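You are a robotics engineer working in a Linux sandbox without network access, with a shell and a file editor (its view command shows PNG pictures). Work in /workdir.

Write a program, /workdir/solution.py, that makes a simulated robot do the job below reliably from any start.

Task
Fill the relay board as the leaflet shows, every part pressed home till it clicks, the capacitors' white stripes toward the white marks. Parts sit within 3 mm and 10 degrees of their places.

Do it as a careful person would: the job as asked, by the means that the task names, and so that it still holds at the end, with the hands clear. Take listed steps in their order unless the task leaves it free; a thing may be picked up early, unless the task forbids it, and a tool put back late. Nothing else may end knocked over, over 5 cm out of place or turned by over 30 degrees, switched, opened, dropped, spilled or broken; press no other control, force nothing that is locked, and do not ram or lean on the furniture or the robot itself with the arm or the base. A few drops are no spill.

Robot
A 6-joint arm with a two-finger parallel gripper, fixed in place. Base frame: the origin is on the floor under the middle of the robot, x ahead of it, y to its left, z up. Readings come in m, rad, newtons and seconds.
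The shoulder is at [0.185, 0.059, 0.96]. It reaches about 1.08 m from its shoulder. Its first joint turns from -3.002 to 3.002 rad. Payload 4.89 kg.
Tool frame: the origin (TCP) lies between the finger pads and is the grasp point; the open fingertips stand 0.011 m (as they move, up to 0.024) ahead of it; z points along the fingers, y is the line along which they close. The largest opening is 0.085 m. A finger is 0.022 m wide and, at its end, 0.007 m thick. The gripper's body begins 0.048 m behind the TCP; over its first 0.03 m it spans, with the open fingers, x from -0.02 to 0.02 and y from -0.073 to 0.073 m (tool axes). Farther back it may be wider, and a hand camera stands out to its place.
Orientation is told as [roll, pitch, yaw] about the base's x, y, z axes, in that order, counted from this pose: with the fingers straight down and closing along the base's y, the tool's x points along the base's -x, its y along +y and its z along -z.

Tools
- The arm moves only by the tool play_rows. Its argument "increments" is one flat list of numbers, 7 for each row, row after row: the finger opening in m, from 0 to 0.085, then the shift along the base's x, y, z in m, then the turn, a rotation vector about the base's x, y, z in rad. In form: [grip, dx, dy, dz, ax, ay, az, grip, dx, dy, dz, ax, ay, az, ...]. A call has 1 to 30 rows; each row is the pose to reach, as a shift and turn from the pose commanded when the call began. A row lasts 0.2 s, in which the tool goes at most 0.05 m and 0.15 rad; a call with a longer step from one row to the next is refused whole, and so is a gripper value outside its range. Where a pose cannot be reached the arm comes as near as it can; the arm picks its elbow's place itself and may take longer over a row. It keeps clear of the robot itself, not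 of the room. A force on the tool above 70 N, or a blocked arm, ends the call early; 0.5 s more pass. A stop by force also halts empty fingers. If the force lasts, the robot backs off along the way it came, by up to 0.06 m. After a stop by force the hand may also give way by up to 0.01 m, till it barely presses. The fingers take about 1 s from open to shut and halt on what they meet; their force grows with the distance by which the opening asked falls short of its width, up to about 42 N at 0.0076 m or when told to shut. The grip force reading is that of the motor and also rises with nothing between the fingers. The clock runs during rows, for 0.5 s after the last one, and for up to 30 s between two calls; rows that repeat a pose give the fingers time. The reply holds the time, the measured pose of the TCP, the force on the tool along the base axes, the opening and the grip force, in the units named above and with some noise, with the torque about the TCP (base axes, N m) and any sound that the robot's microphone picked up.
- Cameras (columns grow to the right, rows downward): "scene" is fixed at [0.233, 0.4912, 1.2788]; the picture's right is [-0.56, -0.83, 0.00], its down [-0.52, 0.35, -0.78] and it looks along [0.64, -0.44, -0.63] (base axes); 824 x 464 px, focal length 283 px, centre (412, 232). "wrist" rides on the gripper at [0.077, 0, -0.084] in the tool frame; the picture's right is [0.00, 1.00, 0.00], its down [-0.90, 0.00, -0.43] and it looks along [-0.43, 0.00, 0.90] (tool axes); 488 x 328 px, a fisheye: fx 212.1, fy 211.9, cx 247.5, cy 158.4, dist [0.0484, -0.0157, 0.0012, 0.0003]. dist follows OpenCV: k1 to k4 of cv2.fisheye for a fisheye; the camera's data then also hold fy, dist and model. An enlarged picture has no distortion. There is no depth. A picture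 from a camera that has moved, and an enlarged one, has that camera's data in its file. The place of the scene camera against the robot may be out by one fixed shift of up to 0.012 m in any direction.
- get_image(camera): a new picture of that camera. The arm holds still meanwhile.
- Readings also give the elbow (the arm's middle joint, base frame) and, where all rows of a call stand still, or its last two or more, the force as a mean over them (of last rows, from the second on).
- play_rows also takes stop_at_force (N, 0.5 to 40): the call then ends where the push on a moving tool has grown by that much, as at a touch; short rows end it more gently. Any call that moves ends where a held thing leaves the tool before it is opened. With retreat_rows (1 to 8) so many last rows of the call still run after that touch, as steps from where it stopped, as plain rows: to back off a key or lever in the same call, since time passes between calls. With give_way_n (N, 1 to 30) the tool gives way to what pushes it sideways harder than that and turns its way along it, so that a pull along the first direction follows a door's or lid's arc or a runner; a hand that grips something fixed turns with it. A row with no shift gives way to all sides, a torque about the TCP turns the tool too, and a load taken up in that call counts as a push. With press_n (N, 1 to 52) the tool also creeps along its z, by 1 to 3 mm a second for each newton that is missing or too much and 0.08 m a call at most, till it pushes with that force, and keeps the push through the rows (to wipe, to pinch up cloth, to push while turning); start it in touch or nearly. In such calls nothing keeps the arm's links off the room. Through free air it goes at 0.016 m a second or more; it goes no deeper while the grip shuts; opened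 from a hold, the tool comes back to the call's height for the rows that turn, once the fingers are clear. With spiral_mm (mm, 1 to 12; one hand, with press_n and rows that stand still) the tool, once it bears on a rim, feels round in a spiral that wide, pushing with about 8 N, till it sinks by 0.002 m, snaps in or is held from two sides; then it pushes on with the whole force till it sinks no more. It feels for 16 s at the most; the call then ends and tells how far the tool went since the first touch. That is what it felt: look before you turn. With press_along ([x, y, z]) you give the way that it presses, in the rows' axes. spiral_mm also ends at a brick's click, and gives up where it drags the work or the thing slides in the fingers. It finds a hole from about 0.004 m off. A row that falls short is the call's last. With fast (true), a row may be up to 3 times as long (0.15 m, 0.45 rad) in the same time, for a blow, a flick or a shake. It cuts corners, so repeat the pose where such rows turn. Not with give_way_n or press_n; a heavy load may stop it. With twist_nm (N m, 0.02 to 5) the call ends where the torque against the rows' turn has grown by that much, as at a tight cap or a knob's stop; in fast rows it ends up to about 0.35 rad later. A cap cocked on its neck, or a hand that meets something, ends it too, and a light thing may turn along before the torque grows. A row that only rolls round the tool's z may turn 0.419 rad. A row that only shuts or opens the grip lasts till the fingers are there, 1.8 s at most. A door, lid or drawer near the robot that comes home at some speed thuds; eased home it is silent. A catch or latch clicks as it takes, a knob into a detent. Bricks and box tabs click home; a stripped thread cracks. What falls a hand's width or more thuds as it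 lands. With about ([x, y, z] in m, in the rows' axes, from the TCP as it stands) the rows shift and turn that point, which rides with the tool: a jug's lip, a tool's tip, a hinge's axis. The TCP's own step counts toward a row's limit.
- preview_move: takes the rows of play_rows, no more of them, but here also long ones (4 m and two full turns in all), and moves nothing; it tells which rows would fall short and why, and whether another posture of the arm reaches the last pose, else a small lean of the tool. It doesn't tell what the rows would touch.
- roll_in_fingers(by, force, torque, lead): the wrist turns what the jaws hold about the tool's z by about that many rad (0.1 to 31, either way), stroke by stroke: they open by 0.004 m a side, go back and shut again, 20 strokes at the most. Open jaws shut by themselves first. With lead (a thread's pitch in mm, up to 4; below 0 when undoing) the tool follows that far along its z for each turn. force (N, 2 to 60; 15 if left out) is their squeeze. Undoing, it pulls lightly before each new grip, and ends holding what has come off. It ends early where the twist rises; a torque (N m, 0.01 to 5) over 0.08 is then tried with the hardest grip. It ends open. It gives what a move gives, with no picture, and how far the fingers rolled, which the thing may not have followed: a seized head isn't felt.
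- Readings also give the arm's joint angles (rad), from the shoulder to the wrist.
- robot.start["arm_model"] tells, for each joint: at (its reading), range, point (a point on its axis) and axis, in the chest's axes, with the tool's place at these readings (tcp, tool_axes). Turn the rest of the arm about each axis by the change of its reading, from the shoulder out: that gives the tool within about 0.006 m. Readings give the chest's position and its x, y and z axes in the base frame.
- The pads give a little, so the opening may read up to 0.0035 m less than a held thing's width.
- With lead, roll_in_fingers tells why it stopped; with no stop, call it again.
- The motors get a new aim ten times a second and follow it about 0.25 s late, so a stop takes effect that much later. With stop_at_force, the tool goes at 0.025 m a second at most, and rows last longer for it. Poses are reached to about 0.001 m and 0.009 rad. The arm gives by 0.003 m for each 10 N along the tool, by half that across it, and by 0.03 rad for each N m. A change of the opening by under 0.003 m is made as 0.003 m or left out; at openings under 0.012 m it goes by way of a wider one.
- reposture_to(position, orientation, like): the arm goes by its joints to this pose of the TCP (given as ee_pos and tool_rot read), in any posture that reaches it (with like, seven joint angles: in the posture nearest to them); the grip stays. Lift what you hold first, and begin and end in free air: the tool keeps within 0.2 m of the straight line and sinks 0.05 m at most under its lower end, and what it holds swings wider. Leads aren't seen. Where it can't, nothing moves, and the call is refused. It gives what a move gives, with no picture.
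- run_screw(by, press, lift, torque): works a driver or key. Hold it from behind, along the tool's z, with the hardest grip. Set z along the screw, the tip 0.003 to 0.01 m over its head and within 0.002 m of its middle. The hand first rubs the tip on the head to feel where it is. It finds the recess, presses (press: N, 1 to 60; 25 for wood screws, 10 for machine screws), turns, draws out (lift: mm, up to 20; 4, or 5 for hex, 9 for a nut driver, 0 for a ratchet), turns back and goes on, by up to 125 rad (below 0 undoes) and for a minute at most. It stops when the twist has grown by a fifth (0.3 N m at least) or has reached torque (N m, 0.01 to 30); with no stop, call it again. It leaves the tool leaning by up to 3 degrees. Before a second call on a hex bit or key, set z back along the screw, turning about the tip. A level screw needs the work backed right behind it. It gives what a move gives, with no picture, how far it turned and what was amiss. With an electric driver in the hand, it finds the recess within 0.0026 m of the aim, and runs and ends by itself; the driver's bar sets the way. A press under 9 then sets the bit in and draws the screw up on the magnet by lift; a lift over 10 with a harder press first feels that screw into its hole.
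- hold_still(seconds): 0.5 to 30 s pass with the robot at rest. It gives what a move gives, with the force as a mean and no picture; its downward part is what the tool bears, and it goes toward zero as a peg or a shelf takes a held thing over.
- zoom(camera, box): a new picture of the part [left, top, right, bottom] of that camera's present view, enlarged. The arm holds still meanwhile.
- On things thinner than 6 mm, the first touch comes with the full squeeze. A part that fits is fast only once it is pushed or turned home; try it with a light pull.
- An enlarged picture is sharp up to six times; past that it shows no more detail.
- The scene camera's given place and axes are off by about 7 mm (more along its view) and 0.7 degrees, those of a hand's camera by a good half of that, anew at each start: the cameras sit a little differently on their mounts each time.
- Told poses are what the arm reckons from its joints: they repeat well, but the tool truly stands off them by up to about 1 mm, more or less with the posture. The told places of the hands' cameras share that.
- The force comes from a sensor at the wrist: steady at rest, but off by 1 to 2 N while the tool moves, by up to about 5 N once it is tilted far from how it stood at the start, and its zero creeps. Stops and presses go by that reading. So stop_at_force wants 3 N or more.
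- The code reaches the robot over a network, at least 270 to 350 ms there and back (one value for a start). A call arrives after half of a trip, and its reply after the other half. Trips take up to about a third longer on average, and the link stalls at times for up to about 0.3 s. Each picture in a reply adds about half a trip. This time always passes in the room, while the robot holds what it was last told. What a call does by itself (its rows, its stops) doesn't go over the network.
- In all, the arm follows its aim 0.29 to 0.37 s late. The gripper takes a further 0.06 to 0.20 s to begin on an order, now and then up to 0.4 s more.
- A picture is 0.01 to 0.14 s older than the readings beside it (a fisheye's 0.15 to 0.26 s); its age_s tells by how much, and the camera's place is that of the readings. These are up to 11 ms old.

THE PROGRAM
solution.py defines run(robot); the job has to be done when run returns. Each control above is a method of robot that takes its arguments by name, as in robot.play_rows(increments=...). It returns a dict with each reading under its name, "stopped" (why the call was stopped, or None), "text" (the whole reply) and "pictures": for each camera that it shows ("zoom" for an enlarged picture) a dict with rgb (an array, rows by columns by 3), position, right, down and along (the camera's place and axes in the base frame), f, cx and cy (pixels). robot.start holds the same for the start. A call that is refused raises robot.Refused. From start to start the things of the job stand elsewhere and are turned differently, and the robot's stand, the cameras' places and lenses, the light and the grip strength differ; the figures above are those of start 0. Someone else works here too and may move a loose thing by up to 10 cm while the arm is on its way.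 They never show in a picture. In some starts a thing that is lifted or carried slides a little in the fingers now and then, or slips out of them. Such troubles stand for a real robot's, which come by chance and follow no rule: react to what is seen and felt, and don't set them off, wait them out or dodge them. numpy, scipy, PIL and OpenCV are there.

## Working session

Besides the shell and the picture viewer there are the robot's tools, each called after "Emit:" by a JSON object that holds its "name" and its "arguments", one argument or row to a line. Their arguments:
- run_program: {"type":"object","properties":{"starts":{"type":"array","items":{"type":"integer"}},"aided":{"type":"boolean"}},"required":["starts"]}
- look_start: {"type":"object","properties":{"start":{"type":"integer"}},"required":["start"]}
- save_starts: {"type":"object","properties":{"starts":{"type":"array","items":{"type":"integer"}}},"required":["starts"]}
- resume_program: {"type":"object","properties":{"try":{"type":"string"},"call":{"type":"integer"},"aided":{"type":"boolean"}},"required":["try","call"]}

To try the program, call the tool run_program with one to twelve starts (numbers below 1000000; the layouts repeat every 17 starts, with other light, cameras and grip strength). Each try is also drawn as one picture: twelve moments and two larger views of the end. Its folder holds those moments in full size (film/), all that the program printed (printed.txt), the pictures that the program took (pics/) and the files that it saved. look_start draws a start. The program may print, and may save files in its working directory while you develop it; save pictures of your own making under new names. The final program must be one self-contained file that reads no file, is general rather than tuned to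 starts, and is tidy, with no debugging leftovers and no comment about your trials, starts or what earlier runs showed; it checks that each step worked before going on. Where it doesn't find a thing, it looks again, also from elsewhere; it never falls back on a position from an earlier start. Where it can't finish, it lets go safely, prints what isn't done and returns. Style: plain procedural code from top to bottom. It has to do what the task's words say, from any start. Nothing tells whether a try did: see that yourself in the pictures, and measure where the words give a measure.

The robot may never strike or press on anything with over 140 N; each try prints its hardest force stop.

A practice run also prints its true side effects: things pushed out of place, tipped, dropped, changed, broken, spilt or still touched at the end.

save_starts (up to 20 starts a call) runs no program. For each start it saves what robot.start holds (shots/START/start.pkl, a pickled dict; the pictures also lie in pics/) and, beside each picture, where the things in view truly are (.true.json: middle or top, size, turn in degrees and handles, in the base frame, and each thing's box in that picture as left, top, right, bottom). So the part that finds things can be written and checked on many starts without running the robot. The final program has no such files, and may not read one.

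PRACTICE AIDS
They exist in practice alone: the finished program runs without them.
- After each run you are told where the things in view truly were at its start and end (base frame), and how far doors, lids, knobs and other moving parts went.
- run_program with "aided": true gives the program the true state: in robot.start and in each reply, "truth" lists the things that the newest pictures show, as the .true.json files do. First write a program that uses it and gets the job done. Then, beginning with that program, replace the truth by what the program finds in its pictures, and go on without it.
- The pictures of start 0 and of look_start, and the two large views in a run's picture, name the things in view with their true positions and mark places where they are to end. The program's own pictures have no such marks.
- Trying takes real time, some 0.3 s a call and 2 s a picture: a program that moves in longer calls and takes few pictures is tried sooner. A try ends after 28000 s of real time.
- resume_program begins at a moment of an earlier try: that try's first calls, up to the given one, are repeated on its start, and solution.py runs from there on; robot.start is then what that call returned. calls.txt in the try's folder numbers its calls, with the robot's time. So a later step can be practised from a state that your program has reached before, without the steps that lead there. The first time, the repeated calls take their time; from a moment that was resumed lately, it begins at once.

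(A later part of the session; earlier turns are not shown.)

```bash
cd /workdir; cat src/g_arm.py src/h_room.py src/i_look.py
```

```text
# ---------------------------------------------------------------- moving the arm

DOWN = np.diag([-1.0, 1, -1])
JOINT_LOW, JOINT_HIGH = np.array([-2.9, -1.5, 0.22, -1.0, 0.45, -2.9]), np.array([2.9, 1.8, 2.75, 4.6, 2.7, 2.9])
arm = Record(robot=None, shoulder=None, aim=None, tool=None, opening=85.0, width=85.0, force=None, clicks=0,
             held=None, hold=None)


class Trouble(Exception):
    """A step didn't work."""


def take(reply):
    axes = Rotation.from_euler("xyz", reply["tool_rot"]).as_matrix() @ DOWN
    arm.tool, arm.width = pose(1000 * np.array(reply["ee_pos"]), axes), 1000 * reply["gripper_width"]
    arm.force = np.array(reply.get("mean force", reply["wrist_force"]))
    arm.clicks += any(sound in str(reply.get("heard")) for sound in ("snap", "click"))


def posture(tools):
    """For tool poses: base turn, wrist pitch, wrist roll and tool spin, and the wrist's place in the arm's plane."""
    wrist = tools[..., :3, 3] - 242 * tools[..., :3, 2] - arm.shoulder
    out = np.sqrt(np.maximum(wrist[..., 0] ** 2 + wrist[..., 1] ** 2 - 134 ** 2, 1))
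    base = np.arctan2(wrist[..., 1], wrist[..., 0]) - np.arctan2(134, out)
    m = turn(-base[..., None] * Z) @ tools[..., :3, :3] @ DOWN
    pitch = np.arctan2(m[..., 0, 2], m[..., 2, 2])
    angles = np.stack([base, pitch, -np.arcsin(m[..., 1, 2].clip(-1, 1)), np.arctan2(m[..., 1, 0], m[..., 1, 1])], -1)
    return angles, out - 100 * np.cos(pitch), wrist[..., 2] + 100 * np.sin(pitch)


def arm_links(tools):
    """Whether the arm reaches these tool poses, and points along its wrist and forearm."""
    angles, out, up = posture(tools)
    base, pitch, roll, spin = angles.T
    elbow = np.arccos(np.clip((out ** 2 + up ** 2 - 425 ** 2 - 392 ** 2) / (2 * 425 * 392), -1, 1))
    lift = np.arctan2(out, up) - np.arctan2(392 * np.sin(elbow), 425 + 392 * np.cos(elbow))
    joints = np.c_[base, lift, elbow, lift + elbow - pitch, np.pi / 2 - roll, -spin]
    links = [np.c_[out - back * np.sin(lift + elbow), np.full(len(out), side), up - back * np.cos(lift + elbow)]
             for back, side in ((0, 140), (0, 65), (0, 0), (90, 0), (180, 0))]
    points = np.einsum("nij,knj->nki", turn(base[:, None] * Z), links) + arm.shoulder
    return ((joints > JOINT_LOW) & (joints < JOINT_HIGH)).all(1), points


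def eased(count):
    """Shares of a way for rows that start and stop gently, and are never longer than 1 / count."""
    if count <= 1:
        return np.ones(1)
    rows = int(np.ceil(count)) + 3
    speeds = np.minimum(np.minimum(np.arange(rows) + 1, rows - np.arange(rows)) / 3, 1)
    return np.cumsum(speeds) / speeds.sum()


def line(a, b, step=45):
    shift, spin = b[:3, 3] - a[:3, 3], turn_between(a, b)
    return [pose(a[:3, 3] + s * shift, turn(s * spin) @ a[:3, :3])
            for s in eased(max(distance(a, b) / step, angle(a, b) / 0.125))]


def swing(a, b, step):
    """A straight way between two poses on which the wrist's joints turn evenly."""
    start, end = posture(a)[0], posture(b)[0]

    def between(share):
        angles = start + share * (end - start)
        axes = turn(angles[0] * Z) @ Rotation.from_euler("YXZ", angles[1:]).as_matrix() @ DOWN
        return pose(a[:3, 3] + share * (b[:3, 3] - a[:3, 3]), axes)

    spin = max(angle(between(s), between(s + 0.1)) for s in np.arange(10) / 10) * 10
    return [between(s) for s in eased(max(distance(a, b) / step, spin / 0.122))]


def play(poses, **options):
    """One call of rows. Gives why it stopped early, or None."""
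    rows = [[arm.opening / 1000, *(p[:3, 3] - arm.aim[:3, 3]) / 1000, *turn_between(arm.aim, p)] for p in poses]
    width = arm.width
    reply = arm.robot.play_rows(increments=[float(value) for row in rows for value in row], **options)
    take(reply)
    arm.aim = arm.tool if reply["stopped"] else poses[-1]
    if arm.held and (arm.width < width - 4 or "left the tool" in str(reply["stopped"])):
        lose(arm.held, arm.tool[:3, 3])
        arm.held = None
        raise Trouble("it slipped out of the fingers")
    return reply["stopped"]


def follow(path, rest=1):
    """Go through free air along these poses, and rest there for some rows."""
    path = path + path[-1:] * rest
    while path:
        count = next((i for i, p in enumerate(path[:30]) if angle(arm.aim, p) > 2.0), 30)
        stopped = play(path[:count])
        path = path[count:]
        if stopped:
            raise Trouble(f"the arm was {stopped}")
    if distance(arm.aim, arm.tool) > 4 or angle(arm.aim, arm.tool) > 0.04:
        note("short", twist_between(arm.aim, arm.tool), posture(arm.aim)[0], _D.joints)  #DBG
        arm.aim = arm.tool
        raise Trouble("the arm fell short")


def move(target, step=45, rest=1):
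    follow(line(arm.aim, target, step), rest)


def feel(target, force, step=4.5, start=None):
    """Go slowly to a pose, by way of start if given, until the force grows by so much. Gives whether it did."""
    path = [] if start is None else line(arm.aim, start, 3)
    start = arm.aim if start is None else start
    count = int(np.clip(np.ceil(distance(start, target) / step), 1, 29 - len(path)))
    shift, spin = (target - start)[:3, 3], turn_between(start, target)
    path += [pose(start[:3, 3] + s * shift, turn(s * spin) @ start[:3, :3]) for s in np.arange(1, count + 1) / count]
    return bool(play(path + [target], stop_at_force=force))


def set_fingers(opening):
    arm.opening = float(np.clip(opening, 0, 85))
    play([arm.aim] * 2)


# ---------------------------------------------------------------- keeping clear

CELL, CORNER, CELLS = 1.5, np.array([100.0, -1000.0]), (900, 1340)
BACK = shape([block("wall", 0, 540, 0, 1600, 120, 900), block("box", 490, 420, 0, 230, 130, 100)], 999)


def height_map(present):
    """Heights of the table and of these things on it, each grown sideways for fingers, hand and arm."""
    heights = np.full(CELLS, world.board[2, 3], np.float32)
    for form, at in [(BACK, world.board), *present]:
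        back = inverse(at)
        for solid in form.solids:
            box = (apply(at, corners(solid.low, solid.high))[:, :2] - CORNER) / CELL
            (x0, y0), (x1, y1) = np.clip([box.min(0) - 1, box.max(0) + 2], 0, CELLS).astype(int)
            xy = np.mgrid[x0:x1, y0:y1].reshape(2, -1).T * CELL + CORNER
            grown = Record(lows=solid.low[None], highs=solid.high[None], barrels=[solid.barrel])
            drop = cast(grown, apply(back, np.c_[xy, np.full(len(xy), 2000)]), -back[:3, 2], -0.2)
            heights[x0:x1, y0:y1] = np.maximum(heights[x0:x1, y0:y1], 2000 - drop.reshape(x1 - x0, y1 - y0))
    return [cv2.dilate(heights, np.ones((n, n), np.uint8)) for n in (3, 11, 55)]


def height_at(heights, points):
    cells = np.clip((points[..., :2] - CORNER) / CELL + 0.5, 0, np.array(CELLS) - 1).astype(int)
    return heights[cells[..., 0], cells[..., 1]]


def above(heights, points):
    """For each set of points, how far the lowest one is above the map."""
    return (points[..., 2] - height_at(heights, points)).min(-1)


def carried(tools, points):
    return points @ tools[:, :3, :3].transpose(0, 2, 1) + tools[:, None, :3, 3]


def has_room(tools, opening, heights, spare=None):
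    """Whether the arm reaches each of these poses with nothing in the hand's way.

    With spare, that much more must be free below it, and the fingers keep farther off too.
    """
    free, links = arm_links(tools)
    free &= above(heights[2], links) > 55
    fingers = finger_poses(tools, opening)
    for on_finger, on_hand in zip(FINGER_POINTS, HAND_POINTS):
        for finger in fingers:
            free[free] = above(heights[bool(spare)], carried(finger[free], on_finger)) > (spare or 1.3)
        free[free] = above(heights[1], carried(tools[free], on_hand)) > 6 + (spare or 0)
    return free


def route(origin, target, heights):
    """The lowest free way between two poses: up, across and down. None if there is none."""
    for rise in (0, 12, 24, 36, 50, 70, 100, 140, 190, 250, 320):
        level = min(origin[2, 3], target[2, 3]) + rise
        start, end = (shifted(p, Z * max(0, level - p[2, 3])) for p in (origin, target))
        across = swing(start, end, 30 if arm.held else 45)
        check = np.array([start] + [p for a, b in zip([start] + across, across) for p in line(a, b, 20)[1::2] or [b]])
        if arm.held and above(heights[1], carried(check @ arm.hold, arm.held.skin)).min() < 7:
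            continue
        if has_room(check, max(arm.opening, arm.width), heights, 9).all():
            return (line(origin, start, 30) if start[2, 3] > origin[2, 3] else []) + across + (
                line(end, target, 30) if end[2, 3] > target[2, 3] else [])
    return None


def drawn_in(tool):
    """The same pose, but well within the arm's reach and above everything on the table."""
    middle = waiting_pose()
    return pose((tool[:3, 3] * (X + Y) + middle[:3, 3] * (X + Y + 2 * Z)) / 2, tool[:3, :3])


def find_way(target, heights):
    """A free way from where the arm is: direct if there is one, else by way of poses nearer to the robot."""
    first, last = drawn_in(arm.aim), drawn_in(target)
    for stops in ([], [first], [last], [first, last], [first, waiting_pose(), last]):
        pieces = [route(a, b, heights) for a, b in zip([arm.aim] + stops, stops + [target])]
        if all(pieces):
            return sum(pieces, [])
    return None


def travel(target, heights, rest=1):
    path = find_way(target, heights)
    if path is None:
        raise Trouble("there is no free way")
    follow(path, rest)


def waiting_pose():
    return pose(apply(world.board, [0, -130, 240]), DOWN)


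# ---------------------------------------------------------------- looking

def camera_pose(picture):
    axes = np.array([picture["right"], picture["down"], picture["along"]]).T
    return pose(1000 * np.array(picture["position"]), Rotation.from_matrix(axes).as_matrix())


def new_view(picture, source):
    rgb = np.asarray(picture["rgb"])[..., :3]
    view = Record(rgb=rgb, smooth=cv2.GaussianBlur(rgb.astype(np.float32), (0, 0), 0.8), camera=camera_pose(picture),
                  f=picture["f"], centre=np.array([picture["cx"], picture["cy"]]) - 0.5, source=source, maps={}, hand=[])
    if source == "wrist":
        view.camera, view.tool = arm.tool @ cameras.mount, arm.tool
        view.hand = [(FINGER, at) for at in finger_poses(arm.tool, arm.width)]
    return view


def picture(point, radius):
    """An enlarged picture from the wrist camera of the space round a point."""
    lens = arm.robot.start["pictures"]["wrist"]
    local = apply(inverse(arm.tool @ cameras.mount), point)
    off = np.arctan2(np.hypot(*local[:2]), local[2])
    bent = off * (1 + sum(k * off ** (2 * i + 2) for i, k in enumerate(lens["dist"])))
    half = int(np.clip(lens["f"] * np.arctan(radius / np.linalg.norm(local)), 40, 112))
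    middle = unit(local[:2]) * bent * lens["f"] + [lens["cx"], lens["cy"]]
    column, row = np.clip(middle, half, np.array(lens["rgb"].shape[1::-1]) - half).astype(int).tolist()
    reply = arm.robot.zoom(camera="wrist", box=[column - half, row - half, column + half, row + half])
    return new_view(reply["pictures"]["zoom"], "wrist")


def slanted(heading, slant):
    """Direction that leans from the vertical toward a heading."""
    return np.array([np.cos(heading) * np.sin(slant), np.sin(heading) * np.sin(slant), np.cos(slant)])


def viewpoints(point, toward, far, inward=10 * DEG):
    """Tool poses, at all spins, whose camera sees a point from this direction and distance."""
    sight = turn(-inward * Y) @ Z
    level = unit(np.cross(toward, X))
    frame = np.array([level, np.cross(-toward, level), -toward]).T
    axes = frame @ turn(span(0, 2 * np.pi, 20 * DEG)[:, None] * Z) @ np.array([np.cross(Y, sight), Y, sight])
    return np.array([pose(point + far * toward - a @ cameras.mount[:3, 3], a) for a in axes])


def effort(tools):
    """A measure of the time that the arm needs to get to these poses."""
    turning = np.linalg.norm(posture(tools)[0] - posture(arm.aim)[0], axis=-1)
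    return np.maximum(turning / 0.6, np.linalg.norm(tools[..., :3, 3] - arm.aim[:3, 3], axis=-1) / 220)


def look(point, radius, choices, heights, spin=None):
    """Take a picture from the first of the choices (direction, distance) that the hand can get to."""
    for toward, far in choices:
        tools = viewpoints(point, toward, far)
        cost = effort(tools) if spin is None else abs(posture(tools)[0][:, 3] - spin)
        cost[~has_room(tools, arm.opening, heights, 12)] = np.inf
        path = np.isfinite(cost.min()) and find_way(tools[cost.argmin()], heights)
        if path:
            follow(path, rest=3)
            return picture(point, radius)
    return None


def calibrate(views):
    """Fit the board's pose and the wrist camera's true place on its mount to views of the board."""
    give, prior = np.diag([0.03] * 3 + [30] * 3 + [0.3] * 3 + [3e4] * 3), cameras.mount
    for reach in (7, 5, 3, 2, 1.4, 1, 0.7):
        rows, errors, weights = [], [], []
        for view in views:
            view.camera = view.tool @ cameras.mount
            match = match_edges(BOARD, world.board, view, reach)
            if match:
                on_board, in_camera = match.normal @ world.board[:3, :3], match.normal @ view.camera[:3, :3]
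                seen = apply(inverse(view.camera), match.world)
                rows.append(np.c_[on_board, np.cross(match.local, on_board), -in_camera, -np.cross(seen, in_camera)])
                errors.append(match.error)
                weights.append(match.weight)
        step = solve(np.vstack(rows), np.concatenate(errors), np.concatenate(weights), 0.5 * reach, give,
                     np.r_[np.zeros(6), twist_between(cameras.mount, prior)])
        world.board, cameras.mount = nudged(world.board, step[:6]), nudged(cameras.mount, step[6:])
    for view in views:
        view.camera = view.tool @ cameras.mount


def balance(views):
    """Take the wrist camera's colour cast from the bare table round the board."""
    ring = grid(world.board, np.arange(-400, 400, 8), np.array([-170, -150, -130, 130, 150]), 0)
    colours = np.vstack([sample(v.smooth, pixels)[inside(v, pixels)] for v in views for pixels in project(v, ring)[:1]])
    cameras.white["wrist"] = np.median(colours / (colours[:, 1:2] + 1), 0) / TABLE_TINT
    for view in views:
        view.maps = {}


def scan(heights, turned=0.0):
    """Overlapping pictures of the whole table, taken at a slant so that the lamps don't glare."""
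    views, stops = [], [(x, -50) for x in (400, 200, 0, -200, -400)] + [(x, 210) for x in (-400, -220, 0, 220, 400)]
    for number, (x, y) in enumerate(stops):
        heading = np.pi + turned + (35 * DEG if number % 2 else -35 * DEG)
        choices = [(slanted(heading + change * DEG, slant * DEG), far) for far in (430, 500)
                   for slant in (24, 34, 12) for change in (0, 40, -40)]
        views.append(look(apply(world.board, [x, y, 0]), 250, choices, heights))
    return [view for view in views if view]


def around(heading, slant, far):
    """Directions and distances for a look, starting with the wanted one."""
    changes = [(turned, lower, back) for turned in (0, 25, -25, 50, -50, 80, -80) for lower in (0, 12, 25, 40)
               for back in (0, 50, 120)]
    changes.sort(key=lambda c: abs(c[0]) + 2.2 * c[1] + 0.7 * c[2])
    return [(slanted(heading + turned * DEG, slant - lower * DEG), far + back) for turned, lower, back in changes]


def air(height):
    """A layer over the table that the hand keeps out of while things in it may be unknown."""
    return shape([block("air", 0, 150, 0, 1400, 700, height)], 999), world.board


def find_board():
    """Find the board in the scene camera, scan the table, and calibrate the wrist camera on the board."""
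    start, size = arm.robot.start, (289, 199, 16.6)
    cameras.mount = inverse(arm.tool) @ camera_pose(start["pictures"]["wrist"])
    scene, ahead = new_view(start["pictures"]["scene"], "scene"), pose([700, 0, 740], turn(-90 * DEG * Z))
    world.board = find_rectangles([scene], "board", ahead, (350, 250), size, np.arange(-90, 90, 6) * DEG, step=6)[0][0]
    views = scan(height_map([air(270)]))
    world.board = find_rectangles(views, "board", world.board, (45, 45), size, np.arange(-6, 7, 1.5) * DEG)[0][0]
    calibrate(views)
    balance(views)
    find_leaflet(views)
    heights = height_map([*fixtures(), air(60)])
    stops = ((60, 0, 270, 32, 1.9), (-50, 20, 90, 32, 0.8), (0, 0, 0, 18, 0), (-70, 0, 270, 30, -0.3),
             (50, 0, 210, 32, -1.0), (-60, 0, 150, 32, -1.9))
    close = [look(apply(world.board, [x, y, 25]), 110, around(heading * DEG, slant * DEG, 230), heights, spin)
             for x, y, heading, slant, spin in stops]
    calibrate([view for view in close if view])
    for view in views:
        view.camera = view.tool @ cameras.mount
    return views


def examine(part):
    """Look closely at a part from both its ends, and settle how it lies. Gives the views if it is there."""
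    heights, views, score = height_map([*things(), air(45)]), [], 0
    for turned in (20, 200, 320, 140):
        axis = part.at[:3, 2 if abs(part.at[2, 2]) < 0.7 else 0]
        view = look(middle_of(part), 62, around(np.arctan2(axis[1], axis[0]) + turned * DEG, 40 * DEG, 200), heights)
        views += [view] if view else []
        if len(views) > 1:
            score, lead = fit_closely(part, views)
            note("examine", part.name, len(views), score, lead, at=part.at)  #DBG
            if score > 0.9 and lead > 0.08:
                break
    part.examined = score > 0.6
    return views if part.examined else None
```

```bash
cd /workdir; cat src/j_plan.py src/k_handle.py src/l_main.py
```

```text
# ---------------------------------------------------------------- choosing a grip

def pad_face(part, across):
    """For fingers that close along this axis: the part's width, its middle, and the points that a pad may cover."""
    low, high = part.low.copy(), part.high.copy()
    if abs(across[2]) > 0.5:
        lowest = part.form.lows[:, 2] == part.form.low[2]
        low = np.r_[np.minimum(part.form.lows[lowest].min(0)[:2], -3), part.form.low[2]]
        high[:2] = -low[:2]
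        first, second = X * high[0], Y * high[1]
    else:
        side = np.cross(across, Z)
        first, second = side * (4 if part.barrel else abs(side) @ high), Z * (high[2] - low[2]) / 2
    width = 2 * high[0] if part.barrel and abs(across[2]) < 0.5 else abs(across) @ (high - low)
    a, b = np.meshgrid(*(span(-1, 1, 2 / np.linalg.norm(v)) for v in (first, second)))
    return width, (low + high) / 2, a.reshape(-1, 1) * first + b.reshape(-1, 1) * second


def grips(part, at):
    """The ways to hold a part that lies at a pose: tool poses in the part's frame, widths, and merits."""
    up, tools, widths, merits = at[2, :3], [], [], []
    for across in [*(turn(Z * a * DEG) @ X for a in range(0, 360, 15 if part.barrel else 90)), Z, -Z]:
        width, middle, face = pad_face(part, across)
        if abs(across @ up) > 0.55 or width > 70:
            continue
        top = Z if abs(across[2]) < 0.5 else unit(up * (X + Y))
        for lean in range(-180, 180, 15 if up[2] > 0.9 or top is not Z else 5):
            ahead = -turn(across * lean * DEG) @ top
            if ahead @ up > -0.5:
                continue
            side = np.cross(across, ahead)
            x, z = face @ side, face @ ahead
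            shift, depth = (a.ravel() for a in np.meshgrid(np.arange(-9, 10, 3), np.arange(5, 31, 1.5) + z.min()))
            covered = (abs(x - shift[:, None]) < 11) & (z < depth[:, None])
            count = covered.sum(1)
            off_centre = np.linalg.norm((covered @ face)[:, :2], axis=1) / (count + 1)
            good = (count >= 9) & (depth < z.max() + 4)
            poses = np.tile(pose(middle, np.array([side, across, ahead]).T), (good.sum(), 1, 1))
            poses[:, :3, 3] += np.outer(shift, side)[good] + np.outer(depth - fingertip(width), ahead)[good]
            tools.append(poses)
            widths.append(np.full(good.sum(), width))
            merits.append((np.sqrt(np.minimum(count / 60, 1)) - 0.015 * off_centre - 0.004 * abs(shift)
                           - 0.002 * (depth - z.min()) - 0.6 * abs(across @ up) - 0.3 * abs(across[2]))[good])
    return Record(tools=np.vstack(tools), widths=np.concatenate(widths), merits=np.concatenate(merits))


def chosen(choices, index):
    return Record(**{name: values[index] for name, values in vars(choices).items()})


def fit_for_setting(choices):
    """Those grips with which a part can be set into a socket; best where the camera then sees it well."""
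    lean = np.arccos(np.clip(-choices.tools[:, 2, 2], -1, 1)) / DEG
    camera_low = choices.tools[:, 2, 0] < -0.1
    cost = np.where(lean < 25, 0.02 * lean, 0.5 + 0.012 * abs(lean - 52) * ~camera_low) + 0.4 * camera_low
    return chosen(Record(tools=choices.tools, widths=choices.widths, merits=choices.merits - cost),
                  (lean < 56) & (abs(choices.tools[:, 2, 1]) < 0.1))


def fit_for_laying(choices, at):
    """The same grips, best where the hand stands upright."""
    return Record(tools=choices.tools, widths=choices.widths,
                  merits=choices.merits - 0.8 * (choices.tools[:, :3, 2] @ at[2, :3] + 1))


def way_up(tools):
    """The steepest direction in which open fingers can leave what is between them."""
    across = tools[..., :3, 1]
    return unit(Z - across * across[..., 2:])


def can_grip(tools, widths, spare, heights):
    """Whether the hand can come down to these poses with its fingers so much wider, and close them there."""
    free = has_room(tools, widths + spare, heights)
    free[free] = has_room(tools[free], widths[free], heights)
    raised = tools[free]
    raised[:, :3, 3] += 25 * way_up(raised)
    free[free] = has_room(raised, widths[free] + spare, heights)
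    return free


def batches(choices):
    """The grips in lots, the best first."""
    order = np.argsort(-choices.merits)
    return (chosen(choices, order[i:i + 250]) for i in range(0, len(order), 250))


def best_leg(choices, at, goals, heights, spares=(12, 6)):
    """The best grip that has room both where the part lies and at one of the goals; None if none has."""
    for spare in spares:
        for batch in batches(choices):
            batch = chosen(batch, can_grip(at @ batch.tools, batch.widths, spare, heights))
            merits = np.array([np.where(can_grip(goal @ batch.tools, batch.widths, 7, heights), batch.merits
                                        - 0.02 * abs(posture(goal @ batch.tools)[0][:, 3]), -np.inf) for goal in goals])
            if np.isfinite(merits).any():
                goal, best = np.unravel_index(merits.argmax(), merits.shape)
                return Record(grip=batch.tools[best], width=batch.widths[best], opening=batch.widths[best] + spare,
                              goal=goals[goal], merit=merits.max())
    return None


def socket_goals(part):
    return [world.board @ part.socket @ way for way in part.ways if way[2, 2] > 0]


def pocket_goals(part):
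    """The part's poses in the free pockets of the foam blocks."""
    goals = [world.foams[side] @ pose([x, y, 18], turn(Z * a)) for side, x, y in part.pockets for a in (0, np.pi)]
    return [goal for goal in goals if all(np.linalg.norm(middle_of(p) - goal[:3, 3]) > 45
                                          for p in loose_parts() if p is not part)]


def free_places(near, heights):
    """Free places on the table, clear of its front edge and of the leaflet; the handiest first."""
    places = grid(world.board, np.arange(-440, 441, 20), np.arange(-160, 141, 20), 0).reshape(-1, 3)
    places = places[above(heights[2], places[:, None]) > -1]
    cost = np.linalg.norm(places - near, axis=1) + 0.3 * np.linalg.norm(places - world.board[:3, 3], axis=1)
    result = []
    for place in places[np.argsort(cost)]:
        if all(np.linalg.norm(place - known) > 35 for known in result):
            result.append(place)
    return result[:25]


def onward_grip(part, up, goals, heights):
    """The best grip with which a part that rests on the table with this axis up can be set into one of the goals."""
    level = resting(part, up, 0, world.board[:3, 3])
    choices = fit_for_setting(grips(part, level))
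    tips = np.concatenate([carried(f, FINGER_POINTS[0]) for f in finger_poses(level @ choices.tools, choices.widths)], 1)
    for batch in batches(chosen(choices, tips[..., 2].min(1) > world.board[2, 3] + 1.5)):
        good = np.any([can_grip(goal @ batch.tools, batch.widths, 7, heights) for goal in goals], 0)
        if good.any():
            return chosen(batch, good.argmax())
    return None


def laying_grips(part, heights, askew):
    """Grips that have room where the part lies. Askew ones turn it into line as the fingers close."""
    for yaw in (8, -8, 16, -16, 28, -28) if askew else (0,):
        at = pose(middle_of(part), turn(Z * yaw * DEG)) @ pose(-middle_of(part)) @ part.at
        choices, spares = fit_for_laying(grips(part, at), at), np.array([12, 6]) + 0.5 * abs(yaw)
        for batch in batches(choices):
            batch = chosen(batch, can_grip(at @ batch.tools, batch.widths, spares[1], heights))
            if len(batch.tools):
                yield at, batch, spares


def laying_leg(part, up, onward, heights, askew):
    """A leg that lays the part on a free place with this axis up, turned so that the onward grip has room."""
    spots = []
    for place in free_places(middle_of(part), heights):
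        rests = np.array([resting(part, up, heading * DEG, place) for heading in range(0, 360, 15)])
        good = np.ones(len(rests), bool) if onward is None else can_grip(
            rests @ onward.tools, np.full(len(rests), onward.widths), 16, heights)
        good &= np.roll(good, 1) & np.roll(good, -1)
        spots += [rests[good][::1 + good.sum() // 8]] if good.any() else []
        if len(spots) == 4:
            break
    for at, batch, spares in laying_grips(part, heights, askew):
        batch = chosen(batch, batch.tools[:, :3, 2] @ up < -0.55)
        for rests in spots if len(batch.tools) else []:
            leg = best_leg(batch, at, rests, heights, spares)
            if leg:
                leg.grip = inverse(part.at) @ at @ leg.grip
                return leg
    return None


def resting_ways(part):
    """Axes that may point up when the part is laid down; those nearest to how it lies now come first."""
    up = part.at[2, :3]
    sides = [turn(Z * a * DEG) @ unit(up * (X + Y) + 1e-3 * X) for a in (0, 50, -50)] if part.barrel else [X, -X, Y, -Y]
    ways = sides if part.pockets else [Z] + sides * (part.name != "fuse cover")
    return sorted((way for way in ways if way @ up > -0.3), key=lambda way: -way @ up)


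def plan(part, heights):
    """The next leg of a part's way: into its socket, into a foam pocket, or to a better place on the table."""
    if part.ways[-1][2, 2] < 0 and part.at[2, 2] < 0:
        part.at = part.at @ part.ways[-1]
    setting, options = fit_for_setting(grips(part, part.at)), []
    for kind, goals in (("socket", socket_goals(part)), ("pocket", pocket_goals(part))):
        leg = goals and best_leg(setting, part.at, goals, heights)
        if leg:
            return kind, leg
        for up in resting_ways(part) if goals else []:
            onward = onward_grip(part, up, goals, heights)
            leg = onward and laying_leg(part, up, onward, heights, askew=False)
            if leg:
                return "table", leg
            options += [(up, onward)] if onward else []
    for up, onward in options[:2]:
        leg = laying_leg(part, up, onward, heights, askew=True)
        if leg:
            return "table", leg
    return None, None


# ---------------------------------------------------------------- picking up and setting down

def clear_heights():
    return height_map([*things(but=arm.held), air(45)])


def between_pads(hold, part):
    """The pose in the tool's frame that closing pads give to a part: centred, and square to them."""
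    across = hold[1, :3]
    if part.barrel and abs(across[2]) < 0.5:
        true = unit(across * (X + Y))
    else:
        true = np.sign(across) * (abs(across) == abs(across).max())
    middle = pad_face(part, true)[1]
    squared = pose(axes=hold[:3, :3] @ turn(np.cross(true, across)))
    return shifted(squared, apply(hold, middle) * (X + Z) - apply(squared, middle))


def way_out(part, heights):
    """The shortest level shift after which nothing is above the held part."""
    shifts = np.array([far * slanted(a * DEG, np.pi / 2) for far in (0, 4, 8, 12, 17, 23) for a in range(0, 360, 15)])
    free = above(heights[0], apply(part.at, part.skin) + shifts[:, None]) > -3
    free &= has_room(np.array([shifted(arm.aim, s + 1.5 * Z) for s in shifts]), arm.width, heights)
    return shifts[free.argmax()]


def pick_up(part, leg, heights):
    arm.opening = leg.opening
    back = way_up(part.at @ leg.grip)
    travel(shifted(part.at @ leg.grip, 45 * back), height_map([*things(), air(40)]), rest=3)
    view = picture(middle_of(part), 45)
    others = in_the_way(things(but=part), middle_of(part), part.form.radius + 5, [view])
    seen = refine(part.form, part.at, [view], (2.1, 1.4, 1, 0.7), np.diag([3.0] * 3 + [3000] * 3), others)
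    score = judge(part.form, seen, [view], others)
    note("before grip", score, twist_between(part.at, seen) * [1, 1, 1, 57, 57, 57], at=seen)  #DBG
    if score < 0.4:
        part.examined = False
        raise Trouble("it is no longer where it was")
    part.at = seen
    target = part.at @ leg.grip
    move(shifted(target, 36 * back), 15)
    target = shifted(target, arm.aim[:3, 3] - arm.tool[:3, 3])
    if feel(target, 5):
        note("touched", arm.tool[2, 3] - target[2, 3], arm.force)  #DBG
        if distance(arm.aim, target) > 3:
            part.examined = False
            raise Trouble("a finger came down on something")
        move(shifted(arm.aim, 1.2 * back))
    set_fingers(0)
    note("gripped", leg.width, arm.width, arm.force, twist_between(part.at @ leg.grip, arm.tool) * [1, 1, 1, 57, 57, 57])  #DBG
    if not -4.5 < arm.width - leg.width < 2.5:
        part.examined = False
        raise Trouble("the fingers didn't close on it")
    arm.held, arm.hold = part, between_pads(inverse(arm.tool) @ part.at, part)
    out = way_out(part, heights)
    if out.any():
        note("way out", out)  #DBG
        feel(shifted(arm.aim, out + 0.5 * Z), 8)
    move(shifted(arm.aim, 25 * Z), 10, 0)


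def let_go(opening):
    """Open the fingers, and draw them off upward."""
    if arm.held:
        arm.held.at, arm.held = arm.tool @ arm.hold, None
    set_fingers(opening)
    move(shifted(arm.aim, 45 * way_up(arm.aim)), 15, 0)


def hold_give(view):
    """Stiffness of a held part against leaving its pose: it can slide and turn between the pads."""
    across = np.outer(arm.hold[1, :3], arm.hold[1, :3])
    tight = 3e4 * (np.eye(3) - across) + 50 * across
    if arm.held.barrel:
        tight[2], tight[:, 2], tight[2, 2] = 0, 0, 50
    sight = unit(apply(inverse(arm.tool @ arm.hold), view.camera[:3, 3]) - arm.held.middle)
    return np.block([[0.3 * np.eye(3) + 2 * across + 30 * np.outer(sight, sight), 0 * across], [0 * across, tight]])


def check_hold(view):
    """Fit the held part to a view; it may have turned between the pads."""
    part, pads = arm.held, fingertip(arm.width) * Z - 8 * Z
    starts = [arm.tool @ pose(pads, turn(Y * a * DEG)) @ pose(-pads) @ arm.hold for a in (0, -6, 6)]
    fits = [refine(part.form, at, [view], (2.5, 1.6, 1, 0.6, 0.4), hold_give(view)) for at in starts]
    scores = [judge(part.form, at, [view], reach=0.6) for at in fits]
    hold = inverse(arm.tool) @ fits[np.argmax(scores)]
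    note("hold", np.array(scores), twist_between(arm.hold, hold) * [1, 1, 1, 57, 57, 57], at=arm.tool @ hold)  #DBG
    arm.hold = hold
    return max(scores)


def check_host(form, at, view):
    """Fit the board or a foam block to a view taken from close above it."""
    others = [*((p.coarse, p.at) for p in world.parts if p.at is not None and p is not arm.held
                and distance(p.at, arm.tool) < 200), (arm.held.coarse, arm.tool @ arm.hold)]
    seen = refine(form, at, [view], (2, 1.4, 1, 0.7, 0.5), np.diag([0.5] * 3 + [3e5, 3e5, 2e4]), others)
    note("host", edge_support(form, seen, [view], others, 0.6)[0], twist_between(at, seen) * [1, 1, 1, 1000, 1000, 1000], at=seen)  #DBG
    return seen


def gap_to(goal):
    """How far the held part stands above its goal."""
    return (arm.tool @ arm.hold)[2, 3] - goal[2, 3]


def set_in(part, goal, form, host, force):
    """Bring the held part over its socket or pocket, and feel its pins into the holes. Gives the goal as seen."""
    travel(shifted(goal, (part.depth + 5) * Z) @ inverse(arm.hold), clear_heights(), rest=3)
    view = picture(apply(arm.tool @ arm.hold, part.middle), part.form.radius + 8)
    check_hold(view)
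    goal = check_host(form, host, picture(goal[:3, 3], 75)) @ inverse(host) @ goal
    move(shifted(goal, (part.depth + 2) * Z) @ inverse(arm.hold))
    note("over", apply(inverse(goal), (arm.tool @ arm.hold)[:3, 3]), arm.force)  #DBG
    clicks = arm.clicks
    press(force, 3)
    note("pressed", apply(inverse(goal), (arm.tool @ arm.hold)[:3, 3]), arm.force, arm.clicks - clicks, _D.last)  #DBG
    play([arm.aim] * 3)  #DBG
    note("after", apply(inverse(goal), (arm.tool @ arm.hold)[:3, 3]), arm.force)  #DBG
    if arm.force[2] > 6:
        move(shifted(arm.aim, 0.25 * arm.force[2] * Z))
        note("eased", apply(inverse(goal), (arm.tool @ arm.hold)[:3, 3]), arm.force)  #DBG
    return goal


def carry_out(part, kind, leg, heights):
    """Pick a part up and take it to the goal of this leg."""
    pick_up(part, leg, heights)
    if kind == "table":
        travel(shifted(leg.goal, 8 * Z) @ inverse(arm.hold), clear_heights())
        feel(shifted(arm.aim, -11 * Z), 4, 3)
        note("laid", gap_to(leg.goal), arm.force)  #DBG
        let_go(leg.width + 7)
        part.at = leg.goal
    elif kind == "pocket":
        side = part.pockets[0][0]
        goal = set_in(part, leg.goal, FOAMS[side], world.foams[side], 8)
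        let_go(leg.width + 7)
        part.at = goal
    else:
        clicks = arm.clicks
        goal = set_in(part, leg.goal, BOARD, world.board, 32)
        picture(goal[:3, 3], 50)  #DBG
        let_go(leg.width + 7)
        part.at, part.home = goal, arm.clicks > clicks


# ---------------------------------------------------------------- the job

def survey():
    views = find_board()
    for side in (0, 1):
        find_foam(side, views)
    for _ in range(2):
        find_parts([part for part in world.parts if part.at is None], views)


def fit_part(part):
    for _ in range(4):
        if not part.examined and not examine(part):
            raise Trouble("it isn't where it was")
        heights = height_map(things(but=part))
        kind, leg = plan(part, heights)
        if leg is None:
            raise Trouble("there is no room for a grip")
        note("LEG", part.name, kind, np.arccos(-leg.grip[2, 2]) / DEG, leg.grip[2, 0] < -0.1, leg.opening - leg.width, leg.merit)  #DBG
        carry_out(part, kind, leg, heights)
        if kind == "socket":
            return


def run(robot):
    arm.robot = robot
    take(robot.start)
    arm.aim, arm.shoulder = arm.tool, 1000 * np.array(robot.start["chest position"]) + 60 * X
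    world.parts = leaflet_parts()
    survey()
    for part in world.parts:
        try:
            fit_part(part)
        except Trouble as trouble:
            note("TROUBLE", part.name, trouble)  #DBG
            let_go(min(85, arm.width + 8))
            part.examined = False
    travel(waiting_pose(), clear_heights())
    print("not done:", [part.name for part in world.parts if not part.home])
```

```bash
cd /workdir; cat dev/build.sh dev/dbg.py dev/lib.py dev/only.py dev/show.py dev/t15.py dev/vh.py
```

```text
#!/bin/bash
# build.sh dbg | final
cd /workdir
if [ "$1" = final ]; then cat src/*.py | grep -v '#DBG' > solution.py; else cat src/*.py dev/dbg.py $2 > solution.py; fi
python3 -m py_compile solution.py && rm -rf __pycache__ && wc -l solution.py


# ---- development only
import pickle as _pk, time as _tm, traceback as _tb
np.set_printoptions(precision=2, suppress=True, linewidth=200, floatmode='fixed')
_D = Record(calls=0, t=0, log=[], views=[], file=None, t0=0)
def note(*a, **k):
    txt = ' '.join(f'{x:.2f}' if isinstance(x, (float, np.floating)) else str(x).replace('  ', ' ').replace('  ', ' ').replace('[ ', '[') for x in a)
    _D.file.write(f'{_D.calls} {txt}\n'); _D.file.flush()
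    if k or a[0] == 'LEG':
        _D.log.append(dict(k, txt=txt, call=_D.calls, nviews=len(_D.views), hold=arm.hold, tool=arm.tool, state=_state()))
def _state():
    return dict(board=world.board, foams=list(world.foams), leaflet=world.leaflet, mount=cameras.mount, white=dict(cameras.white), aim=arm.aim, opening=arm.opening,
                held=next((i for i, p in enumerate(world.parts) if p is arm.held), None), parts=[(p.at, p.last_seen, p.home) for p in world.parts])
_KNOWN = {'stopped','text','t','ee_pos','tool_rot','wrist_force','wrist_torque','gripper_width','finger_force','joint angles','elbow','pictures','truth','chest position','chest axes','arm_model','mean force',"joints allow a turn about the tool's z of"}
class _Robot:
    def __init__(s, r): s.r = r; s.start = r.start; s.Refused = r.Refused
    def __getattr__(s, name):
        def call(**k):
            _D.calls += 1; r = getattr(s.r, name)(**k); _D.last = f"{r.get('t', 0) - _D.t:.1f}s {r.get('stopped')} " + str({a: b for a, b in r.items() if a not in _KNOWN}); _D.t = r.get('t', _D.t); _D.joints = r.get('joint angles')
            if r.get('heard'): note('heard', r['heard'])
            if r.get('stopped') and 'as much as was asked' not in r['stopped']: note('stopped', r['stopped'][:150])
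            return r
        return call
_picture, _run = picture, run
def picture(point, radius):
    v = _picture(point, radius); _D.views.append(dict(call=_D.calls, tool=v.tool, f=v.f, centre=v.centre, width=arm.width)); return v
def run(robot):
    _D.file = open('log.txt', 'w'); _D.t0 = _tm.time(); c0 = _tm.process_time()
    try: _run(_Robot(robot))
    except Exception: print(_tb.format_exc()[-700:])
    finally:
        _pk.dump(dict(log=_D.log, views=_D.views, state=_state()), open('log.pkl', 'wb'))
        import resource; print(f'sim {_D.t:.0f}s real {_tm.time()-_D.t0:.0f}s cpu {_tm.process_time()-c0:.0f}s calls {_D.calls} mem {resource.getrusage(0).ru_maxrss//1024}')
import sys,glob,pickle,time,json; sys.path.insert(0,'/workdir/dev')
from mont import mont
for _f in sorted(glob.glob('/workdir/src/*.py')): exec(compile(open(_f).read(),_f,'exec'),globals())
np.set_printoptions(precision=2,suppress=True,linewidth=170)
def oldview(p,cal=np.zeros(6)):
    cam=pose(np.array(p['position'])*1e3,Rotation.from_matrix(np.array([p['right'],p['down'],p['along']]).T).as_matrix())
    tool=pose(np.array(p['ee_pos'])*1e3,Rotation.from_euler('xyz',p['tool_rot']).as_matrix()@np.diag([-1.,1,-1]))
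    return Record(rgb=p['rgb'],smooth=cv2.GaussianBlur(p['rgb'].astype(np.float32),(0,0),0.8),told=cam,camera=nudged(cam,cal),f=p['f'],centre=np.array([p['cx'],p['cy']])-0.5,hand=[],tool=tool,opening=p['grip']*1e3,tag=p['tag'])
CAL0=np.array([-3.77,-0.16,4.88,-8.89e-3,8.14e-3,0.68e-3])
def draw(view,things,crop=None,size=None,gain=True):
    im=view.rgb.astype(np.float32); k=1; o=np.zeros(2)
    if crop is not None:
        c,d=project(view,np.array(crop[0],float)); h=crop[1]*view.f/d; k=size/(2*h); o=c-h
        im=cv2.warpAffine(im,np.array([[k,0,-o[0]*k],[0,k,-o[1]*k]]),(size,size),flags=cv2.INTER_CUBIC)
    if gain: im=im*min(3,230/max(np.percentile(im,98),1))
    im=np.ascontiguousarray(np.clip(im,0,255).astype(np.uint8))
    for form,at in things:
        i,P,_,_,_=seen_edges(form,apply(inverse(at),view.camera[:3,3]))
        for u in (project(view,apply(at,P))[0]-o)*k: cv2.circle(im,(int(u[0]*16),int(u[1]*16)),12,(0,255,255),-1,cv2.LINE_AA,4)
    return im
def measure(make,x0,insts,reaches=(2,1.5,1,0.7,0.5,0.4,0.4),freeviews=0.1,fixpose=False,step=1.5):
    """insts: list of [pose,views]; fits dims + poses + small per-view camera corrections"""
    names=list(x0); x=np.array([x0[n] for n in names],float)
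    for reach in reaches:
        form=shape(make(**dict(zip(names,x))),step); Fs=[]
        for j in range(len(x)):
            for e in (1e-4,-1e-4):
                y=x.copy(); y[j]+=e; g=shape(make(**dict(zip(names,y))),step)
                if len(g.edges)==len(form.edges): break
            Fs.append((g.edges-form.edges)/e)
        nv=sum(len(i[1]) for i in insts); n=len(x)+6*len(insts)+6*nv; R=[];E=[];W=[]; c=len(x)+6*len(insts); pull=np.zeros(n); cs=[]
        for ii,(at,views) in enumerate(insts):
            for v in views:
                if not hasattr(v,'cam0'): v.cam0=v.camera.copy()
                pull[c:c+6]=twist_between(v.camera,v.cam0); cs.append((v,c))
                m=match_edges(form,at,v,reach)
                if m:
                    i,_,_,out,_=seen_edges(form,apply(inverse(at),v.camera[:3,3])); out=out[np.searchsorted(i,m.index)]
                    nl=m.normal@at[:3,:3]; r=np.zeros((len(nl),n))
                    for j,F in enumerate(Fs): r[:,j]=((F[m.index,:3]+F[m.index,12:13]*out)*nl).sum(1)
                    r[:,len(x)+6*ii:len(x)+6*ii+6]=np.c_[nl,np.cross(m.local,nl)]
                    nc=m.normal@v.camera[:3,:3]; pc=apply(inverse(v.camera),m.world)
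                    r[:,c:c+6]=-np.c_[nc,np.cross(pc,nc)]
                    R.append(r);E.append(m.error);W.append(m.weight)
                c+=6
        R=np.vstack(R);E=np.concatenate(E);W=np.concatenate(W)
        K=np.diag(np.r_[np.full(len(x),0.3),np.tile([1e-2]*3+[1]*3,len(insts))*(1e9 if fixpose else 1),np.tile(np.r_[[1]*3,[2e5]*3]*(0.5/freeviews)**2,nv)])
        s=solve(R,E,W,0.5*reach,K,pull); x+=s[:len(x)]
        for ii in range(len(insts)): insts[ii][0]=nudged(insts[ii][0],s[len(x)+6*ii:len(x)+6*ii+6])
        for v,c in cs: v.camera=nudged(v.camera,s[c:c+6])
    print(' '.join(f'{a}={b:.2f}' for a,b in zip(names,x)),'| med',np.median(abs(E[W>.3])).round(3))
    return dict(zip(names,x)),shape(make(**dict(zip(names,x))),step)
def mkview(p,err=np.eye(4),source='wrist'):
    v=oldview(p); v.camera=v.told@err; v.maps={}; v.source=source
    if source=='wrist': v.hand=[(shape(fingers(v.opening),99),v.tool)]
    return v
def startview(s):
    p=dict(pickle.load(open(f'/workdir/shots/{s}/start.pkl','rb'))['pictures']['scene'],ee_pos=[0,0,0],tool_rot=[0,0,0],grip=0,tag='scene'); return mkview(p,source='scene')
def tiles(s,tags=('tile','first')): return [mkview(p) for p in pickle.load(open(glob.glob(f'/workdir/runs/00[67]_start{s}/log.pkl')[0],'rb')) if p['tag'] in tags and p['rgb'].shape[0]==488]
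def unslim(d,err):
    v=Record(**d); v.smooth=cv2.GaussianBlur(v.rgb.astype(np.float32),(0,0),0.8); v.camera=v.told@err; v.maps={}; return v
def rundir(s): return f'/workdir/runs/{"009" if s<8 else "010"}_start{s}'
def survey(s):
    L=pickle.load(open(rundir(s)+'/log.pkl','rb')); cameras.white=L['white']; cameras.error=L['error']; cameras.mount=L['mount']
    world.board=L['board']; world.leaflet=L['leaflet']; world.foams=[None,None]; world.parts=leaflet_parts()
    return [unslim(d,L['error']) for d in L['V']],[unslim(d,L['error']) for d in L['C']]
arm.shoulder=np.array([60,0,960.])
def unslim2(d):
    v=Record(**d); v.smooth=cv2.GaussianBlur(v.rgb.astype(np.float32),(0,0),0.8); v.camera=v.tool@cameras.mount; v.maps={}; return v
def closeups(s):
    L=pickle.load(open(sorted(glob.glob(f'/workdir/runs/011_start{s}/log.pkl'))[-1],'rb')); cameras.white=L['white']; cameras.mount=L['mount']
    world.board=L['board']; world.leaflet=L['leaflet']; world.foams=L['foams']; world.parts=leaflet_parts()
    for p,(at,sc,lead,vs),first in zip(world.parts,L['parts'],L['first']): p.at,p.score,p.lead,p.raw,p.first=at,sc,lead,vs,first
    return L
def note(*a,**k): pass
def loadrun(name):
    L=pickle.load(open(f'/workdir/runs/{name}/log.pkl','rb')); L['name']=name; L['pics']=sorted(glob.glob(f'/workdir/runs/{name}/pics/*_zoom.png'),key=lambda f:int(f.split('/')[-1].split('_')[0])); setstate(L['state']); return L
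def setstate(S):
    if not world.parts: world.parts=leaflet_parts()
    world.board,world.foams,world.leaflet,cameras.mount,cameras.white=S['board'],S['foams'],S['leaflet'],S['mount'],S['white']
    for p,(at,ex,home) in zip(world.parts,S['parts']): p.at,p.last_seen,p.home=at,ex,home
    arm.held=None if S['held'] is None else world.parts[S['held']]; arm.aim=S['aim']; arm.opening=S['opening']
def getview(L,i):
    d=L['views'][i]; rgb=cv2.imread(L['pics'][i])[...,::-1].copy()
    return Record(rgb=rgb,smooth=cv2.GaussianBlur(rgb.astype(np.float32),(0,0),0.8),camera=d['tool']@cameras.mount,tool=d['tool'],f=d['f'],centre=d['centre'],source='wrist',maps={},hand=[(FINGER,a) for a in finger_poses(d['tool'],d['width'])],width=d['width'])
def label(im,t): cv2.putText(im,t,(3,14),0,0.45,(255,255,0),1,cv2.LINE_AA); return im
_fit_part = fit_part
def fit_part(part):
    import os
    k = int(''.join(c for c in os.getcwd().split('start')[-1] if c.isdigit()) or 0) if 'start' in os.getcwd() else int(abs(world.board[1, 3]) * 7) 
    i = next(i for i, p in enumerate(world.parts) if p is part)
    if i in ((0, 4, 10, 13, 15), (1, 5, 11, 12, 16), (2, 9, 14, 17))[k % 3]: _fit_part(part)
import sys,re
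f=sys.argv[1]; a=int(sys.argv[2]) if len(sys.argv)>2 else 0; b=int(sys.argv[3]) if len(sys.argv)>3 else 1e9
skip=sys.argv[4].split(',') if len(sys.argv)>4 else []
last=None; out=''
for l in open(f'/workdir/runs/{f}/log.txt'):
    w=l.split(); n=int(w[0])
    if not a<=n<=b or w[1] in ['settle']+skip: continue
    nums=re.findall(r'-?\d+\.?\d*',l)[1:]
    if w[1]=='push': out+=('' if last=='push' else f'\n{n} push')+f' {float(nums[0]):.1f}:{float(nums[3]):.0f}'; last='push'
    elif w[1]=='heard' and last in('push',): out+=' *'+w[2]
    elif w[1]=='probe': out+=('' if last=='probe' else f'\n{n} probe')+f' ({float(nums[6]):.1f},{float(nums[7]):.1f})>{float(nums[2]):.1f}'; last='probe'
    else: out+='\n'+re.sub(r'(\.\d)\d',r'\1',l.rstrip()) if w[1] not in('examine','hold','before','host') else '\n'+l.rstrip(); last=w[1]
print(out)
# planner over all layouts, with surveyed poses
from t4 import *
def note(*a,**k): pass
def desc(part,kind,leg):
    g=leg.grip; lean=np.arccos(-g[2,2])/DEG
    return kind[0]+(f'{lean:.0f}' if kind!='table' else ('L' if abs(g[2,1])>.5 else ''))+('c' if g[2,0]<-.1 and kind!='table' else '')+('!' if leg.opening-leg.width<8 else '')
for s in map(int,sys.argv[1:]):
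    world.board,world.leaflet,world.foams,ats=pickle.load(open(f'dev/world{s}.pkl','rb')); world.parts=leaflet_parts(); t0=time.time(); out=[]
    for p,at in zip(world.parts,ats): p.at=at
    for p in world.parts:
        o=[]; t1=time.time()
        if p.at is None: out.append('none'); continue
        for k in range(4):
            kind,leg=plan(p,height_map(things(but=p)))
            if kind is None: o.append('FAIL:'+p.name); p.at=world.board@p.socket; break
            o.append(desc(p,kind,leg)); p.at=leg.goal
            if kind=='socket': break
        out.append('>'.join(o)+(f'({time.time()-t1:.0f}s)' if time.time()-t1>4 else ''))
    print(s,' '.join(out),f'{time.time()-t0:.0f}s',flush=True)
# vh.py run:call ...  -> in-hand fits
from lib import *
ims=[]
for a in sys.argv[1:]:
    name,calls=a.split(':'); L=loadrun(name)
    for c in map(int,calls.split(',')):
        e=next(e for e in L['log'] if e['call']==c and e['txt'].startswith('hold')); setstate(e['state']); v=getview(L,e['nviews']-1); p=arm.held
        ims.append(label(draw(v,[(p.form,e['at'])],(apply(e['at'],p.middle),p.form.radius+3),330),f'{c} {p.name}'))
mont(ims,4,'/workdir/v/a.png')
```

View /workdir/start0/pics/000_scene.png

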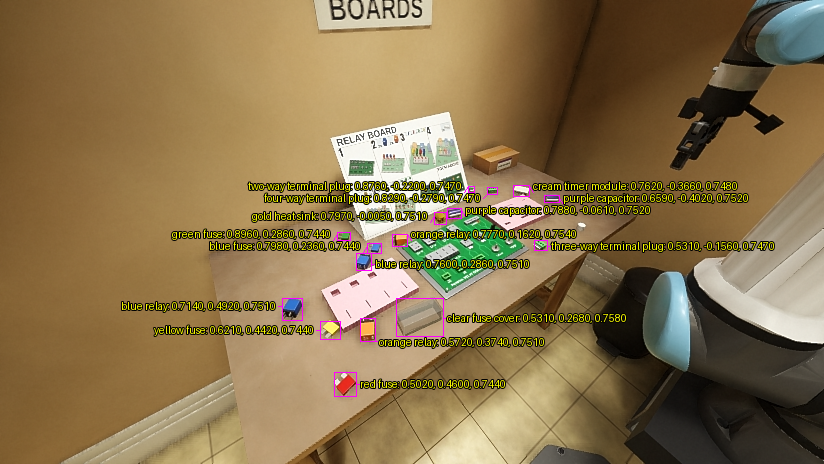

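```bash
cd /workdir; ls runs | tr '\n' ' '; cat dev/t4.py dev/t17.py; ls runs/013_start1 runs/013_start1/film; df -h /workdir | tail -1
```

```text
002_start0 003_start0 004_start0 005_start0 006_start0 006_start1 006_start2 006_start3 006_start4 006_start5 006_start6 006_start7 006_start8 007_start10 007_start11 007_start12 007_start13 007_start14 007_start15 007_start16 007_start9 008_start0 009_start0 009_start1 009_start2 009_start3 009_start4 009_start5 009_start6 009_start7 010_start10 010_start11 010_start12 010_start13 010_start14 010_start15 010_start16 010_start8 010_start9 011_start0 011_start1 011_start2 011_start3 011_start4 011_start5 011_start6 011_start7 012_start0 012_start7 013_start0 013_start1 013_start2 013_start7 013_start8 013_start9 from lib import *
TR=pickle.load(open('dev/truth.pkl','rb')); BB=pickle.load(open('dev/boards.pkl','rb'))
NAMES={'clear fuse cover':'fuse cover','gold heat sink':'heat sink','purple capacitor':'capacitor','cream timer module':'timer','two-way terminal plug':'2-way plug','three-way terminal plug':'3-way plug','four-way terminal plug':'4-way plug','small red knob':'red knob','small white knob':'white knob'}
PARTS={p.name:p for p in leaflet_parts()}
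def setup(s):
    b,err,white=BB[s]; cameras.white['wrist']=white; V=tiles(s)
    for v in V: v.camera=v.told@err
    return b,V
if __name__=='__main__':
    L=pickle.load(open('runs/005_start0/log.pkl','rb')); P0=pickle.load(open('dev/parts0.pkl','rb')); cameras.white['wrist']=BB[0][2]; err=nudged(np.eye(4),CAL0); ims=[]
    for tag,name in (('relay','blue relay'),('fuse','red fuse'),('timer','timer'),('cap','capacitor'),('plug4','4-way plug'),('sink','heat sink'),('knob','white knob'),('cover','fuse cover')):
        V=[mkview(p,err) for p in L if p['tag']==tag]; part=PARTS[name]; ref=P0[tag][1]
        for pair in ((1,2),(-1,-2),(0,1),(0,-1)):
            t0=time.time(); W=[V[i] for i in pair]; c=apply(ref,part.middle); c[2]=740; c[:2]+=np.random.randn(2)*2.5
            at,sc,lead=search(part,c,W); w=min(same_ways(part),key=lambda w:angle(at@w,ref))
            print(f'{name:12s}',pair,twist_between(ref,at@w)*[1,1,1,57,57,57],f'score {sc:.2f} lead {lead:.2f} sup {edge_support(part.form,at,W)[0]:.2f} {time.time()-t0:.1f}s')
from t4 import *
for s,i in ((5,4),(9,15),(3,11)):
    world.board,world.leaflet,world.foams,ats=pickle.load(open(f'dev/world{s}.pkl','rb')); world.parts=leaflet_parts()
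    for p,at in zip(world.parts,ats): p.at=at
    p=world.parts[i]; b=inverse(world.board); h=height_map(things(but=p))
    print(s,p.name,middle_of(p),apply(b,middle_of(p)),'up',p.at[2,:3],'axis',(b@p.at)[:3,2],'leaflet',(b@world.leaflet)[:3,3],(b@world.leaflet)[:3,0])
    for yaw in (0,5,-5,10,-10,16,-16,22,-22,28,-28,36,-36):
        at = pose(middle_of(p), turn(Z * yaw * DEG)) @ pose(-middle_of(p)) @ p.at
        g=grips(p,at); T=at@g.tools
        r,links=arm_links(T); f=finger_poses(T,g.widths+6); m=np.minimum(*(above(h[0],carried(a,FINGER_POINTS[1])) for a in f)); hm=above(h[1],carried(T,HAND_POINTS[1])); lk=above(h[2],links)>55
        print(yaw,'n',len(T),'reach',r.sum(),'links',(r&lk).sum(),'hand',(r&(hm>6)).sum(),'fing',(r&(m>1.3)).sum(),'hand+fing',(r&(hm>6)&(m>1.3)).sum(),'grip6',can_grip(T,g.widths,6+abs(yaw)/2,h).sum(),'best',m[r].max().round(1))
runs/013_start1:
calls.txt
film
film.png
log.pkl
log.txt
pics
printed.txt
solution.py

runs/013_start1/film:
00_0s.png
01_24s.png
02_44s.png
03_72s.png
04_126s.png
05_154s.png
06_188s.png
07_226s.png
08_268s.png
09_345s.png
10_413s.png
11_463s.png
/dev/vda        252G  2.8G   79G   4% /
```

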